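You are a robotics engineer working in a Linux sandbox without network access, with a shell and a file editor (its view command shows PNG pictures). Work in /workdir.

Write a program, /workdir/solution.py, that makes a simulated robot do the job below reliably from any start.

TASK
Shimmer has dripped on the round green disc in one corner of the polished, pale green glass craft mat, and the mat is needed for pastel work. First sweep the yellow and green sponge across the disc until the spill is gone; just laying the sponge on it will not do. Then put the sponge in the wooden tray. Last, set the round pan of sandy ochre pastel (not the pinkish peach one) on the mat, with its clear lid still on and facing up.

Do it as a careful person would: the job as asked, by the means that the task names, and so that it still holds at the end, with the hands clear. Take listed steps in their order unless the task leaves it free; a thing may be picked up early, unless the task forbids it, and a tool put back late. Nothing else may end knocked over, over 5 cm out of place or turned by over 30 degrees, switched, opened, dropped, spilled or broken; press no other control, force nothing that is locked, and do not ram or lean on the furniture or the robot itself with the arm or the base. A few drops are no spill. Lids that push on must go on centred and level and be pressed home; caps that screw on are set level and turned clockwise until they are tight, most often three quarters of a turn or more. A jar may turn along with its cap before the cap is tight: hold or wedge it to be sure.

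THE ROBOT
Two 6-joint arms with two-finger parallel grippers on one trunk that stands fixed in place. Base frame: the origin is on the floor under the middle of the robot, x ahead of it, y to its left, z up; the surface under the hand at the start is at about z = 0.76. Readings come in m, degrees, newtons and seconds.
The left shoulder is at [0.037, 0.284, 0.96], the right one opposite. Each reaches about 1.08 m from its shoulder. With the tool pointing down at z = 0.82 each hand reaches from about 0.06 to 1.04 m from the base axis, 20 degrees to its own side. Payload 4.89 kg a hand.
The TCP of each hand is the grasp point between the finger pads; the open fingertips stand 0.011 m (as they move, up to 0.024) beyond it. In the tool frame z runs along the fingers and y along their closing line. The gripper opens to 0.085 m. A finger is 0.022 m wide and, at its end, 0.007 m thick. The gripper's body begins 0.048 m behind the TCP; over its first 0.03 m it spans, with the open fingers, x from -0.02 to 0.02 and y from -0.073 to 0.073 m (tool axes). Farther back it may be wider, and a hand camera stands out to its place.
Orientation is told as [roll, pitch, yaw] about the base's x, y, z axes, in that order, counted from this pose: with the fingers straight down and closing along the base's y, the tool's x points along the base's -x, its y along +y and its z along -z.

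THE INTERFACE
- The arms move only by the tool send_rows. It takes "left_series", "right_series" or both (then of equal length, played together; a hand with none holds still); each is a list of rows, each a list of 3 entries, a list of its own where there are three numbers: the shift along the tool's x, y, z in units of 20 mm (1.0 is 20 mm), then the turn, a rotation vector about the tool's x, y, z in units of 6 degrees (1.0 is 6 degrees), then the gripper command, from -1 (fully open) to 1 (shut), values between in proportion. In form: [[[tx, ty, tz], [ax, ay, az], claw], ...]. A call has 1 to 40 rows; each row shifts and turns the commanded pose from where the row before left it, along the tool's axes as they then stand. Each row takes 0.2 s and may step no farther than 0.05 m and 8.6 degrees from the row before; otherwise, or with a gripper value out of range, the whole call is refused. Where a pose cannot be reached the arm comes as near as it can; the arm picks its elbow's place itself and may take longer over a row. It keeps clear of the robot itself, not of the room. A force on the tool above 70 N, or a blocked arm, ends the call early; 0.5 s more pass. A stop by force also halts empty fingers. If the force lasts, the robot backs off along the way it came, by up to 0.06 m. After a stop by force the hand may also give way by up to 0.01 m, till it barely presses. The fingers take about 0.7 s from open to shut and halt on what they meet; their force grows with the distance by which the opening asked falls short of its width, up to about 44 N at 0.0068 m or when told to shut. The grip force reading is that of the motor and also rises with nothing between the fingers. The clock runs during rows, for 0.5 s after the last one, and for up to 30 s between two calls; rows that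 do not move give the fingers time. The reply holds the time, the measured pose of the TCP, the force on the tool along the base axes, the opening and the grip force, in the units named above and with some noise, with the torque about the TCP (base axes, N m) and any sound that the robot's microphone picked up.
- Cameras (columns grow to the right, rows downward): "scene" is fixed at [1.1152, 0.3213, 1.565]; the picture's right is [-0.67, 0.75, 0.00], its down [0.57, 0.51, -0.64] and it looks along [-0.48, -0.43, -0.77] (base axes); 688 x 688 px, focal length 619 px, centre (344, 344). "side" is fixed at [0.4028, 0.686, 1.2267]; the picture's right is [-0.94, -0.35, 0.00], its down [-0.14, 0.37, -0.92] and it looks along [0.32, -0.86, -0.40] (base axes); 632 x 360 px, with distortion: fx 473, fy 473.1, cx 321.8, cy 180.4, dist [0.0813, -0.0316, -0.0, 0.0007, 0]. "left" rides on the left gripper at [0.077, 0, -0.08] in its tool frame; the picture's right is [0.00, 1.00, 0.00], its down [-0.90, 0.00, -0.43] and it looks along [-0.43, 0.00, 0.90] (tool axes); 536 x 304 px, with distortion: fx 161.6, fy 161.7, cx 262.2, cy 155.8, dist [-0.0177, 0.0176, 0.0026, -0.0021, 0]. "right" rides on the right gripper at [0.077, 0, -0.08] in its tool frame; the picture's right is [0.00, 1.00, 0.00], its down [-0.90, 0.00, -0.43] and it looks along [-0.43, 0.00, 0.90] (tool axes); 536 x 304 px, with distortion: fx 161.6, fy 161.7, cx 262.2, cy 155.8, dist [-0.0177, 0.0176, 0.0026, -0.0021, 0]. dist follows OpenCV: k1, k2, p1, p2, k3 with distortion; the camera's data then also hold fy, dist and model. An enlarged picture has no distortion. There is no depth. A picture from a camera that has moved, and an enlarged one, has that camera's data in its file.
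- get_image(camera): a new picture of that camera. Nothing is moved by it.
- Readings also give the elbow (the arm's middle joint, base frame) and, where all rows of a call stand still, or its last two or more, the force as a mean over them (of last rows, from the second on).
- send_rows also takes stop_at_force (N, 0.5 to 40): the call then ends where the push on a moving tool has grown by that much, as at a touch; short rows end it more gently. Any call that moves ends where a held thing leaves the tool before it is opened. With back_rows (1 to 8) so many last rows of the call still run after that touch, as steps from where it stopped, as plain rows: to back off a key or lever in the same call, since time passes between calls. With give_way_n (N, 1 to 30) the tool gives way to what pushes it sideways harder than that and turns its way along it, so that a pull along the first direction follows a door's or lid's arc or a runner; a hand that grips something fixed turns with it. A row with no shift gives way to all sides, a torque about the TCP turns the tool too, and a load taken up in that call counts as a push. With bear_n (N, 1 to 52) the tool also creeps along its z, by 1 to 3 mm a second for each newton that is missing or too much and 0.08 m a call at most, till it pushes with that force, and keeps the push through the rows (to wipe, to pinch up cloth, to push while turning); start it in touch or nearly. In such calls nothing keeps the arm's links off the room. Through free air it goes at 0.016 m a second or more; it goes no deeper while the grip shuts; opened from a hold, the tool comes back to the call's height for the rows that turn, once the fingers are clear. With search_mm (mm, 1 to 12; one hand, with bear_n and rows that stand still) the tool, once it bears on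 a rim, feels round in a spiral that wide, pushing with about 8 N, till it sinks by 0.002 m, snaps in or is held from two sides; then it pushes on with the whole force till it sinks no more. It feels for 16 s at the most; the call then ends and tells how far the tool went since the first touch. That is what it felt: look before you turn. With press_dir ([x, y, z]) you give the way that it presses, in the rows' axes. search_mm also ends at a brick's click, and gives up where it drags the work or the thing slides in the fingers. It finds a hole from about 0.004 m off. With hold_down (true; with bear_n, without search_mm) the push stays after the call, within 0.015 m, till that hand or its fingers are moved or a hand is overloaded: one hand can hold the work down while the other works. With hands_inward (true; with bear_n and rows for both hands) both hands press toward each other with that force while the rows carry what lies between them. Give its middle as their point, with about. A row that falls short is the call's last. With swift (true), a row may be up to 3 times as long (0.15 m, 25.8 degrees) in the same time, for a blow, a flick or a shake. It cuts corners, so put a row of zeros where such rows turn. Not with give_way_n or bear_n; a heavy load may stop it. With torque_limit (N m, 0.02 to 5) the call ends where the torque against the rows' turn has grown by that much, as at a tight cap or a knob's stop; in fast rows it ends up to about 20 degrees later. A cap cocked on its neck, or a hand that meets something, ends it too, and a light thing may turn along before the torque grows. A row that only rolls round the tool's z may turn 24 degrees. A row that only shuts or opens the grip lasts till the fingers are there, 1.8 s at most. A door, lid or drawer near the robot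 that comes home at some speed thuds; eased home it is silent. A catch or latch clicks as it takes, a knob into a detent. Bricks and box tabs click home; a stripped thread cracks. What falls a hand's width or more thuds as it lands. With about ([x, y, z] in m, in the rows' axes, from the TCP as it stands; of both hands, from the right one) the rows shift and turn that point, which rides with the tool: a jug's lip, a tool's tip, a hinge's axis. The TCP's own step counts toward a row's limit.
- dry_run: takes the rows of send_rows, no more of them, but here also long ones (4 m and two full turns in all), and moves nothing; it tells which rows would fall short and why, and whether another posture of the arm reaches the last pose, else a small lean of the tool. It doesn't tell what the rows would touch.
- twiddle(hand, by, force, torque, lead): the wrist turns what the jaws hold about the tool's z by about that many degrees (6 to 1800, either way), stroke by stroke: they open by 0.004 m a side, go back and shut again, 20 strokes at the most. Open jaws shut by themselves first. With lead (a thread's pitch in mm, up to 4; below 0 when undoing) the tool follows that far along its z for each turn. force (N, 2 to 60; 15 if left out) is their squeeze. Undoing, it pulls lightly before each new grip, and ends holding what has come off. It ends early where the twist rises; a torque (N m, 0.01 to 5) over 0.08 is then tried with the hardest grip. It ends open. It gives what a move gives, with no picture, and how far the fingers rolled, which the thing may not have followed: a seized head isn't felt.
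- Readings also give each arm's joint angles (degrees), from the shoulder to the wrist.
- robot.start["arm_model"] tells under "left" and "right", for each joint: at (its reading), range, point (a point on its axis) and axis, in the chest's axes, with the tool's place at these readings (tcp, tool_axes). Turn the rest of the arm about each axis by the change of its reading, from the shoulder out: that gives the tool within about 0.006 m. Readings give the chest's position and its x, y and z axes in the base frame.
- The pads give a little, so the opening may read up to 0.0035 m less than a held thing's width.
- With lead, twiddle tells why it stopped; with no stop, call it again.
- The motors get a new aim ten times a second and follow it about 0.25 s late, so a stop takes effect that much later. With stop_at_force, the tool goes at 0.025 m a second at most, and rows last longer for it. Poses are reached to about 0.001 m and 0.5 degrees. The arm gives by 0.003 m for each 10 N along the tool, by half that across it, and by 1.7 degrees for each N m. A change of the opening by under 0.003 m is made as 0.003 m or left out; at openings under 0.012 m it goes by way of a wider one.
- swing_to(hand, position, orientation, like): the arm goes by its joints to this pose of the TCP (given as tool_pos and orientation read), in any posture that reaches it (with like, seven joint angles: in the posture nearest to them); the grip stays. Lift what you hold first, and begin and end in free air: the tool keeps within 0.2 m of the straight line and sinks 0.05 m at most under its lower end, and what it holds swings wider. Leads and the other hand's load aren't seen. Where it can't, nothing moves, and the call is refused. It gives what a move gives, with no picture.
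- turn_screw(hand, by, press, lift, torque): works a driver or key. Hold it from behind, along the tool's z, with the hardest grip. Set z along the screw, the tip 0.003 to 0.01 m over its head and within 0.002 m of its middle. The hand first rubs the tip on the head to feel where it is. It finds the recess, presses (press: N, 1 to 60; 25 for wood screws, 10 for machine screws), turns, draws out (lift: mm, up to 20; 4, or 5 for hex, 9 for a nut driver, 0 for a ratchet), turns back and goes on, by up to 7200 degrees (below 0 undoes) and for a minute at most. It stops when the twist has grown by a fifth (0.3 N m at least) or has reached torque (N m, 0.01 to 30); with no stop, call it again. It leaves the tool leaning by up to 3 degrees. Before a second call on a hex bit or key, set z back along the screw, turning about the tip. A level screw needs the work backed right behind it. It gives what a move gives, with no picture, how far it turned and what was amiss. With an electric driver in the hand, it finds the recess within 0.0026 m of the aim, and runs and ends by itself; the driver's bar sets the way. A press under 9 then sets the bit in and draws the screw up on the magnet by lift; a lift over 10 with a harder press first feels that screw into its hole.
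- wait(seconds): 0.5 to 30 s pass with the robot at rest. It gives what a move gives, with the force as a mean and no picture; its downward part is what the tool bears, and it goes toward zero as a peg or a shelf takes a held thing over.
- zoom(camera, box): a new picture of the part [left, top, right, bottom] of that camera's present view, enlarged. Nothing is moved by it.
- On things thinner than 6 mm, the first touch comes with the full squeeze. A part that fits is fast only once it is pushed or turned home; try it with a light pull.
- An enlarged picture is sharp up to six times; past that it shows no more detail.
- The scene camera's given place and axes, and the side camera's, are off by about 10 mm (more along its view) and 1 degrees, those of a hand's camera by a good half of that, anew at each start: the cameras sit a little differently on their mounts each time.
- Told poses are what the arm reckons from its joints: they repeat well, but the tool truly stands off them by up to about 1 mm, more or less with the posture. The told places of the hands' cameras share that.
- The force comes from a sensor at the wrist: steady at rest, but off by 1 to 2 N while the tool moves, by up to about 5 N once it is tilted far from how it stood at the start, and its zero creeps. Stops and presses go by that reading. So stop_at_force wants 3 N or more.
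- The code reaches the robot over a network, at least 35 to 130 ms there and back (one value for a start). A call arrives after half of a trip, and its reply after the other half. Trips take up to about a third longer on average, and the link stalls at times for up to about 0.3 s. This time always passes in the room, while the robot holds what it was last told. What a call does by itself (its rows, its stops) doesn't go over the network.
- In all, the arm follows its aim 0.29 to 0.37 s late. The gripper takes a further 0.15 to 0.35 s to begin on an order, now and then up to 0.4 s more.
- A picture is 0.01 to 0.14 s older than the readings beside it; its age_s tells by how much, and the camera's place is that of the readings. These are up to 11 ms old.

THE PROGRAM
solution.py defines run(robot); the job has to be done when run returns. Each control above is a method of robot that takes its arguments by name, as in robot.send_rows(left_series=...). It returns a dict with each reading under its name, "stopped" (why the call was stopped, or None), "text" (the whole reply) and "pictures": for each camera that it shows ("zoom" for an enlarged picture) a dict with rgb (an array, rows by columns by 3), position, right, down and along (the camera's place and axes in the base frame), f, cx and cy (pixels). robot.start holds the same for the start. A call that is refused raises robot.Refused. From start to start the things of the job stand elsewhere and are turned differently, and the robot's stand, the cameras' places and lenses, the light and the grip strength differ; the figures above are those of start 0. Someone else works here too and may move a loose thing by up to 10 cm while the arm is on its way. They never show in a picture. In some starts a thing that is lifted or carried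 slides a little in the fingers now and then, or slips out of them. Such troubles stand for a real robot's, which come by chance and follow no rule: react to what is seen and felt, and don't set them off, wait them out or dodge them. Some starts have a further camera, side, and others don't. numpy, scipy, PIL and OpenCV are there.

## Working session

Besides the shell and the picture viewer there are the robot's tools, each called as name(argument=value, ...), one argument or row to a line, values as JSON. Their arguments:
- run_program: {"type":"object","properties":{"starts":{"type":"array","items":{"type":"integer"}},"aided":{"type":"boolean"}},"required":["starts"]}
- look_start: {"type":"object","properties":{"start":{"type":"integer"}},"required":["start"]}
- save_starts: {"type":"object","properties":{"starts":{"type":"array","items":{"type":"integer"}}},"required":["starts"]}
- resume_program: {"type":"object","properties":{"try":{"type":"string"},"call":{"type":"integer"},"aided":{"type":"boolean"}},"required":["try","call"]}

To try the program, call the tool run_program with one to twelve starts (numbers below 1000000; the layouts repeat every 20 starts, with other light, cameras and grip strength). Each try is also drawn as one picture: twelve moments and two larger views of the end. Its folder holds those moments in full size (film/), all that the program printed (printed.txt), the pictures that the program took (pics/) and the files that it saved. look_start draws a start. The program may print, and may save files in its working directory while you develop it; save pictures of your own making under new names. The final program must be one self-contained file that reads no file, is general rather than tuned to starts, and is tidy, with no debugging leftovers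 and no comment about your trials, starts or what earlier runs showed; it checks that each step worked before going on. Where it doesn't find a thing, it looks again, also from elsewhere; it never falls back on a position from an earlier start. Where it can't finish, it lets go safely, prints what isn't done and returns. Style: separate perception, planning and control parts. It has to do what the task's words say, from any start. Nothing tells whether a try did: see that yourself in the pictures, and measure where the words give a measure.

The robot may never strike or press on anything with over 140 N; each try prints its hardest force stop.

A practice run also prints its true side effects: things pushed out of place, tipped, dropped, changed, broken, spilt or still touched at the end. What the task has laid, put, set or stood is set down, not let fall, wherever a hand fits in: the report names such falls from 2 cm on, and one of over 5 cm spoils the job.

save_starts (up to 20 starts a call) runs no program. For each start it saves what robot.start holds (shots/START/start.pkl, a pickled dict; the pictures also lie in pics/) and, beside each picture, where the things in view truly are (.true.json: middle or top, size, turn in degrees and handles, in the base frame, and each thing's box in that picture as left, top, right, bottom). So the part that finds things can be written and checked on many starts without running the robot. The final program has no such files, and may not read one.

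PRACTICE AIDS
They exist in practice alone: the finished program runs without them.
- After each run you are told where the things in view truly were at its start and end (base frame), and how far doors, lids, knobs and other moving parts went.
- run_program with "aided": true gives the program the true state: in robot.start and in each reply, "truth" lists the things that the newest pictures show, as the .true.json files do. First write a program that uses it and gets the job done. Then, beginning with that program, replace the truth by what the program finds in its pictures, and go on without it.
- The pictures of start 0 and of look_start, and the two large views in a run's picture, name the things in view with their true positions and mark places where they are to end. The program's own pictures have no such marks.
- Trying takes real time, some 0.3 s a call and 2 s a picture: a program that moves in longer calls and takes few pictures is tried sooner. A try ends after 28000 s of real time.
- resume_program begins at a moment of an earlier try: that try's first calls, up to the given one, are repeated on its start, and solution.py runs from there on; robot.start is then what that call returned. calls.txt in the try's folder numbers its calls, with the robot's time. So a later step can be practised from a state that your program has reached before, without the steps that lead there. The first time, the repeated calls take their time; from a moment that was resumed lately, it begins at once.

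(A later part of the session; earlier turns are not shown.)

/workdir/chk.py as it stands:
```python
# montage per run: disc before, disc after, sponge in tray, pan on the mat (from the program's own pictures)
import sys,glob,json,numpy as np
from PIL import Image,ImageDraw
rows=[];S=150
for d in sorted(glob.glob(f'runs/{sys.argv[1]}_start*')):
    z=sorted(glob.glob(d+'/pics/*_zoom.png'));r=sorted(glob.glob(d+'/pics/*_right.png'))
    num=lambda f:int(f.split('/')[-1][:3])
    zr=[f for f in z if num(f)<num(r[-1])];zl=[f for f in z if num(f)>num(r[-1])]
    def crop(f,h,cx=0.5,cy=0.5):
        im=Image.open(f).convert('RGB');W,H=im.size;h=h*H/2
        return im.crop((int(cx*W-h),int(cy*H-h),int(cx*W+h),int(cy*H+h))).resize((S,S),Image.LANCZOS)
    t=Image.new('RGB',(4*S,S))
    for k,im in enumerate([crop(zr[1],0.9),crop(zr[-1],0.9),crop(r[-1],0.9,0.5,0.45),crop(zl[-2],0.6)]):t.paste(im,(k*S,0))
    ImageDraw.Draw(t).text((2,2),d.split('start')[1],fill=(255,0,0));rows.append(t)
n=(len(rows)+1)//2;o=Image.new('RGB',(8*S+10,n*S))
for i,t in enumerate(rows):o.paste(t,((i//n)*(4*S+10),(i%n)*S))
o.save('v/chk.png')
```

```bash
cd /workdir && python3 chk.py 017; cmp solution.py runs/017_start1263/solution.py && echo same; ls runs | grep '^017'; diff <(cut -d' ' -f2- runs/017_start1263/calls.txt | sed 's/[0-9.]\+//g') <(cut -d' ' -f2- runs/017_start3379/calls.txt | sed 's/[0-9.]\+//g'); cat runs/017_start1263/printed.txt
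```

```text
same
017_start1263
017_start24689
017_start310046
017_start3379
017_start4505
017_start52000
017_start71314
017_start7741
017_start860102
017_start99984
47d46
<  s get_image
Done: finding the things.
Done: wiping the spill off the disc.
Done: putting the sponge in the tray.
Done: setting the ochre pan on the mat.
```

View /workdir/v/chk.png

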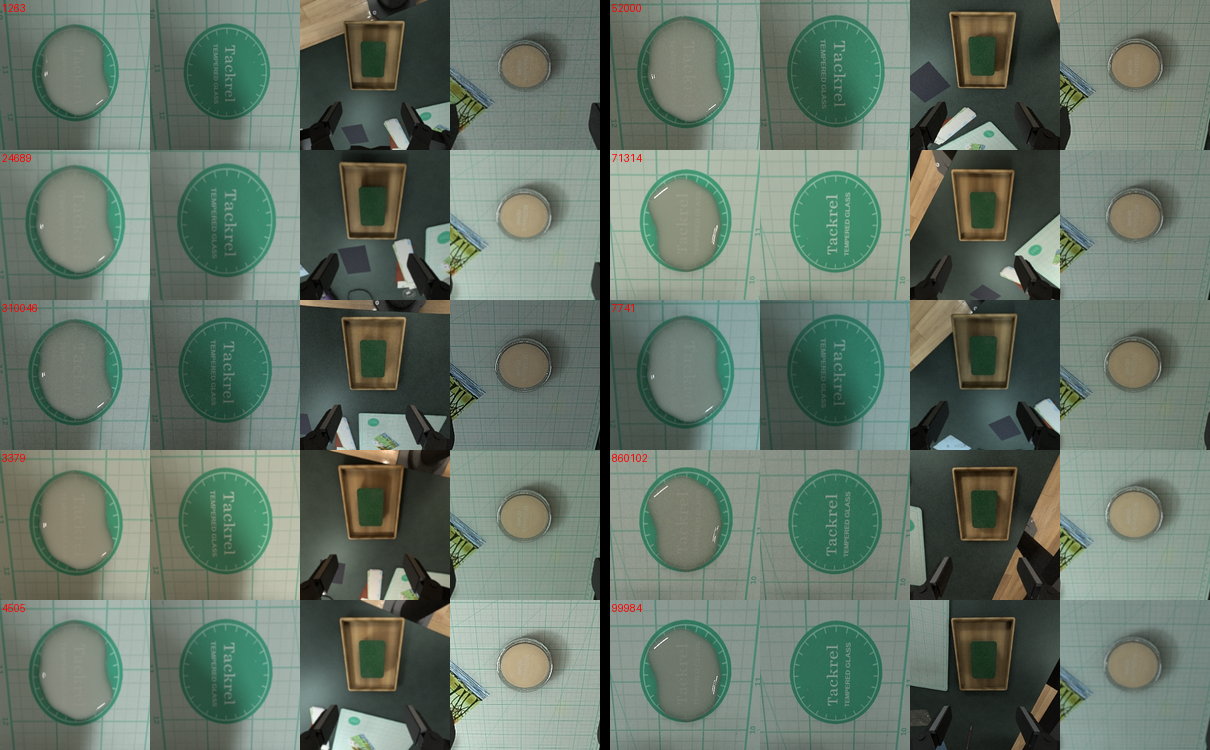

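```bash
cd /workdir && sed -n 40,54p runs/017_start1263/calls.txt; echo; ls runs/017_start1263/pics | grep png; echo; grep -n "get_image\|def " solution.py | sed -n 1,200p
```

```text
40 67.7 s send_rows
41 67.8 s get_image
42 72.4 s send_rows
43 72.5 s get_image
44 75.3 s send_rows
45 75.4 s get_image
46 75.7 s zoom
47 76.0 s get_image
48 77.9 s send_rows
49 78.0 s get_image
50 78.1 s zoom
51 78.3 s dry_run
52 79.7 s send_rows
53 79.8 s get_image
54 82.1 s send_rows

000_left.png
000_right.png
000_scene.png
000_side.png
003_right.png
006_right.png
009_right.png
011_right.png
012_zoom.png
015_right.png
017_right.png
019_right.png
024_right.png
025_zoom.png
036_right.png
037_zoom.png
040_right.png
047_right.png
051_left.png
054_left.png
056_left.png
057_zoom.png
058_left.png
061_left.png
062_zoom.png
065_left.png
067_left.png
077_left.png
078_zoom.png
081_left.png
082_zoom.png

35:def heading(yaw):
40:def wrap(angle, period=180.0, near=0.0):
45:def plane_turn(yaw):
50:def at_height(xy, z):
55:def distance(a, b):
59:def within(points, middle, radius):
63:def fingertip_reach(opening):
68:def rounded_box(length, width, radius):
77:def circle(radius):
89:    def to_own(self, xy):
92:    def to_base(self, own):
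95:    def margin(self, xy, length, width):
114:    def __init__(self, picture, hand=None, cast=(0.0, 0.0)):
124:    def remounted(self, mount):
131:    def look_up(self, points, blur):
140:    def project(self, points):
156:    def cast_onto(self, points, z):
161:    def hidden(self, points):
188:    def __init__(self, view, middle, half, z, cell, blur=0.8):
199:    def index(self, xy):
202:    def sample(self, image, xy):
206:    def mask(self, outline):
209:    def radius_from(self, xy):
212:    def median(self, image, where, default):
217:def polygon_mask(corners, shape):
223:def above(value, limit, softness):
228:def all_of(*evidence):
232:def table_cells(top):
236:def colour_cast(view):
244:def convex_hull(points):
248:def table_rim(view, known_rim=()):
259:def scourer_evidence(top):
264:def wood_evidence(top):
269:def pastel_evidence(top):
275:def mat_evidence(top):
289:    def holds(self, seen, filled=0.8, overflow=0.3):
296:    def __init__(self, top, evidence, outline, foot, height, known=True):
303:    def silhouette(self, place, grow=0.0):
309:    def total(self, polygon):
316:    def guesses(self, yaws, count):
336:    def refine(self, guess):
337:        def place_at(v):
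340:        def cost(v):
357:    def fits(self, yaws=(0.0,), count=1):
361:def search_area(near, reach):
366:def find_mat(view):
374:def find_tray(view, near=None, known_rim=()):
385:def find_sponge(view, near=None, foot=TABLE_Z):
400:def scourer_share(view, sponge):
407:def find_pans(view, near=None, foot=TABLE_Z):
422:def find_disc(view, near, reach):
444:def mat_edge_points(view, mat):
464:def calibrate(views, mat):
469:    def mat_at(v):
472:    def misfit(v, sightings):
492:def spill_share(view, disc):
506:    def __init__(self, view, middle, half, ignore):
514:    def at(self, xy):
521:    def __init__(self, robot):
528:    def view(self, name, picture, hand):
531:    def look(self, name, hand=None):
532:        self.latest[name] = self.robot.get_image(camera=name)["pictures"][name]
535:    def enlarge(self, name, hand, point, times):
563:    def axes(self):
567:    def at(self, z):
570:    def toward(self, other, part):
576:def pose_over(xy, z, yaw=0.0, ahead=0.0, aside=0.0):
581:def nearest_yaw(yaw, present):
587:def mat_corners(mat, inset):
592:def mat_margin(mat, xy):
596:def calibration_poses(mat, shoulder):
602:def overview_pose(mat, shoulder):
608:def grid_points(length, width, step=0.005):
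613:def plan_sweep(disc, mat, ground):
617:    def merit(lane):
627:def sweep_strokes(lane):
633:def pick_ochre(pans):
643:def plan_pan_yaw(pan, others, ground):
648:    def merit(yaw):
656:def pan_grasp(xy, foot, yaw, lean):
664:def plan_pan_spot(mat, ground, pan):
674:def lie_alike(one, other):
678:def sponge_in_tray(sponge, tray):
709:    def __init__(self, robot, side, readings):
716:    def reading(self, name):
720:    def pose(self):
725:    def axes(self):
730:    def hand(self):
733:    def row(self, shift=(0, 0, 0), turn=(0, 0, 0)):
737:    def rows(self, poses, step):
755:    def send(self, rows, **options):
765:    def is_at(self, pose, tolerance=0.005):
769:    def move(self, *poses, step=FREE_STEP):
773:    def travel(self, pose, step=FREE_STEP):
780:    def rise(self, z, step=NEAR_STEP):
783:    def feel_down(self, pose):
787:    def set_opening(self, opening):
791:    def feels_load(self):
797:    def let_go(self):
805:    def reaches(self, *poses):
830:    def __init__(self, robot):
840:    def look(self, arm):
843:    def enlarge(self, arm, point, times):
846:    def search(self, arm, name, find):
859:    def study_mat(self, arm):
870:    def mat_view(self, arm):
877:    def free_ground_on_mat(self, view, spot, radius):
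879:        def ignore(xy):
884:    def survey(self):
899:    def search_disc(self, overview):
914:    def foot_of(self, xy):
920:    def see_sponge(self, view):
923:    def holds_sponge(self):
929:    def take_sponge(self):
942:    def reach_round_sponge(self):
946:        def over(height, ahead=0.0):
970:    def carry_sponge(self, xy, yaw, ahead=0.0, aside=0.0):
978:    def lay_sponge_down(self, floor, leeway):
985:    def spill_sightings(self):
1000:    def sweep(self):
1014:    def wipe_spill(self):
1028:    def see_tray(self, view):
1031:    def carry_sponge_to_tray(self):
1046:    def sponge_is_stowed(self):
1056:    def stow_sponge(self):
1068:    def see_pans(self, view):
1071:    def search_pan(self):
1074:    def hover_over_pan(self):
1088:    def reach_round_pan(self):
1114:    def carry_pan(self, spot):
1133:    def choose_pan_spot(self, overview):
1140:    def place_pan(self):
1160:    def clear_hands(self):
1170:def run(robot):
```

```bash
cd /workdir && sed -n 838,858p solution.py; sed -n 1064,1113p solution.py; diff <(sed -n 38,56p runs/017_start1263/calls.txt) <(sed -n 38,56p runs/017_start3379/calls.txt) | head -50; python3 -c "
from PIL import Image
d='runs/017_start1263/pics/'
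ims=[Image.open(d+n).convert('RGB') for n in ['056_left.png','057_zoom.png','058_left.png','061_left.png','062_zoom.png']]
ims=[i.resize((int(i.width*304/i.height),304)) for i in ims]
W=max(sum(i.width for i in ims[:3]),sum(i.width for i in ims[3:]))
o=Image.new('RGB',(W,608))
x=0
for i in ims[:3]: o.paste(i,(x,0)); x+=i.width
x=0
for i in ims[3:]: o.paste(i,(x,304)); x+=i.width
o.save('v/extra1263.png')"
```

```text
    # ---- Looking ------------------------------------------------------------

    def look(self, arm):
        return self.eyes.look(arm.side, arm.hand)

    def enlarge(self, arm, point, times):
        return self.eyes.enlarge(arm.side, arm.hand, point, times)

    def search(self, arm, name, find):
        """Looks for a thing from here, with the fixed cameras, then from other places."""
        found = find(self.look(arm))
        for camera in self.eyes.fixed:
            found = found or find(self.eyes.look(camera))
        for spot in SEARCH_SPOTS[arm.side]:
            if found is None:
                arm.travel(pose_over(spot, TABLE_Z + 0.27))
                found = find(self.look(arm)) or find(self.eyes.look("scene"))
        if found is None:
            raise GiveUp(f"the {name} was not found")
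        return found

        raise GiveUp("the sponge does not lie in the tray")

    # ---- The pan ------------------------------------------------------------

    def see_pans(self, view):
        return find_pans(view, self.pan.xy, self.foot_of(self.pan.xy))

    def search_pan(self):
        return self.search(self.left, "ochre pan", lambda view: pick_ochre(find_pans(view)))

    def hover_over_pan(self):
        """Looks at the ochre pan from above; returns the view and the other pans in it."""
        arm = self.left
        for _ in range(TRIES):
            expected = self.pan
            arm.travel(pose_over(self.pan.xy, TABLE_Z + 0.14, ahead=-0.015))
            wide = self.look(arm)
            view = self.enlarge(arm, at_height(self.pan.xy + [0.02, 0.0], TABLE_Z), 1.5)
            pans = self.see_pans(view)
            self.pan = pick_ochre(pans) or pick_ochre(self.see_pans(wide)) or self.search_pan()
            if pick_ochre(pans) and distance(self.pan.xy, expected.xy) < 0.03:
                return view, [pan for pan, _ in pans if pan is not self.pan]
        raise GiveUp("the ochre pan could not be seen from above")

    def reach_round_pan(self):
        """Brings the open fingers down round the pan, looking anew at each height."""
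        arm = self.left
        view, others = self.hover_over_pan()
        ground = FreeGround(view, self.pan.xy, 0.08,
                            lambda xy: within(xy, self.pan.xy, PAN_RADIUS + 0.008))
        yaw = plan_pan_yaw(self.pan, others, ground)
        for lean in (0.0, 12.0, 24.0):
            grasp = pan_grasp(self.pan.xy, self.pan.foot, yaw, lean)
            if arm.reaches(grasp.at(self.pan.top + 0.04), grasp):
                break
        for _ in range(3):
            arm.move(grasp.at(self.pan.top + 0.03))
            seen = pick_ochre(self.see_pans(self.look(arm)))
            if seen is None or distance(seen.xy, self.pan.xy) > 0.015:
                self.pan = seen or self.pan
                return False
            self.pan = seen
            grasp = pan_grasp(self.pan.xy, self.pan.foot, yaw, lean)
            if distance(arm.pose.position, grasp.position) < 0.004:
                break
        arm.feel_down(grasp)
        self.pan = pick_ochre(self.see_pans(self.look(arm))) or self.pan
        return (arm.pose.position[2] < grasp.position[2] + 0.005
                and distance(self.pan.xy, arm.pose.position) < 0.012)

1,19c1,19
< 38 62.9 s get_image
< 39 64.6 s send_rows
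< 40 67.7 s send_rows
< 41 67.8 s get_image
< 42 72.4 s send_rows
< 43 72.5 s get_image
< 44 75.3 s send_rows
< 45 75.4 s get_image
< 46 75.7 s zoom
< 47 76.0 s get_image
< 48 77.9 s send_rows
< 49 78.0 s get_image
< 50 78.1 s zoom
< 51 78.3 s dry_run
< 52 79.7 s send_rows
< 53 79.8 s get_image
< 54 82.1 s send_rows
< 55 82.2 s get_image
< 56 84.1 s send_rows
---
> 38 60.3 s get_image
> 39 61.6 s send_rows
> 40 64.8 s send_rows
> 41 64.9 s get_image
> 42 69.3 s send_rows
> 43 69.4 s get_image
> 44 72.1 s send_rows
> 45 72.1 s get_image
> 46 72.3 s zoom
> 47 75.0 s send_rows
> 48 75.1 s get_image
> 49 75.2 s zoom
> 50 75.3 s dry_run
> 51 77.4 s send_rows
> 52 77.5 s get_image
> 53 79.7 s send_rows
> 54 79.8 s get_image
> 55 81.6 s send_rows
> 56 82.8 s send_rows
```

View /workdir/v/extra1263.png

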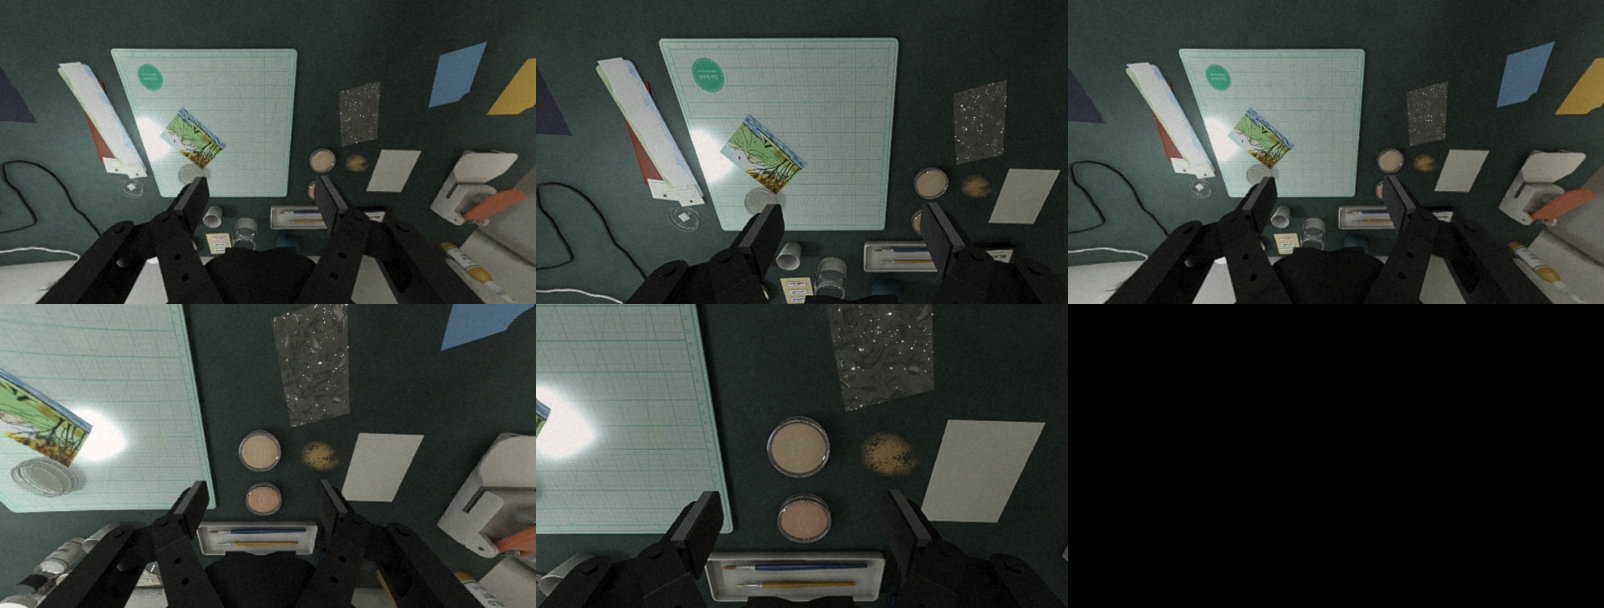

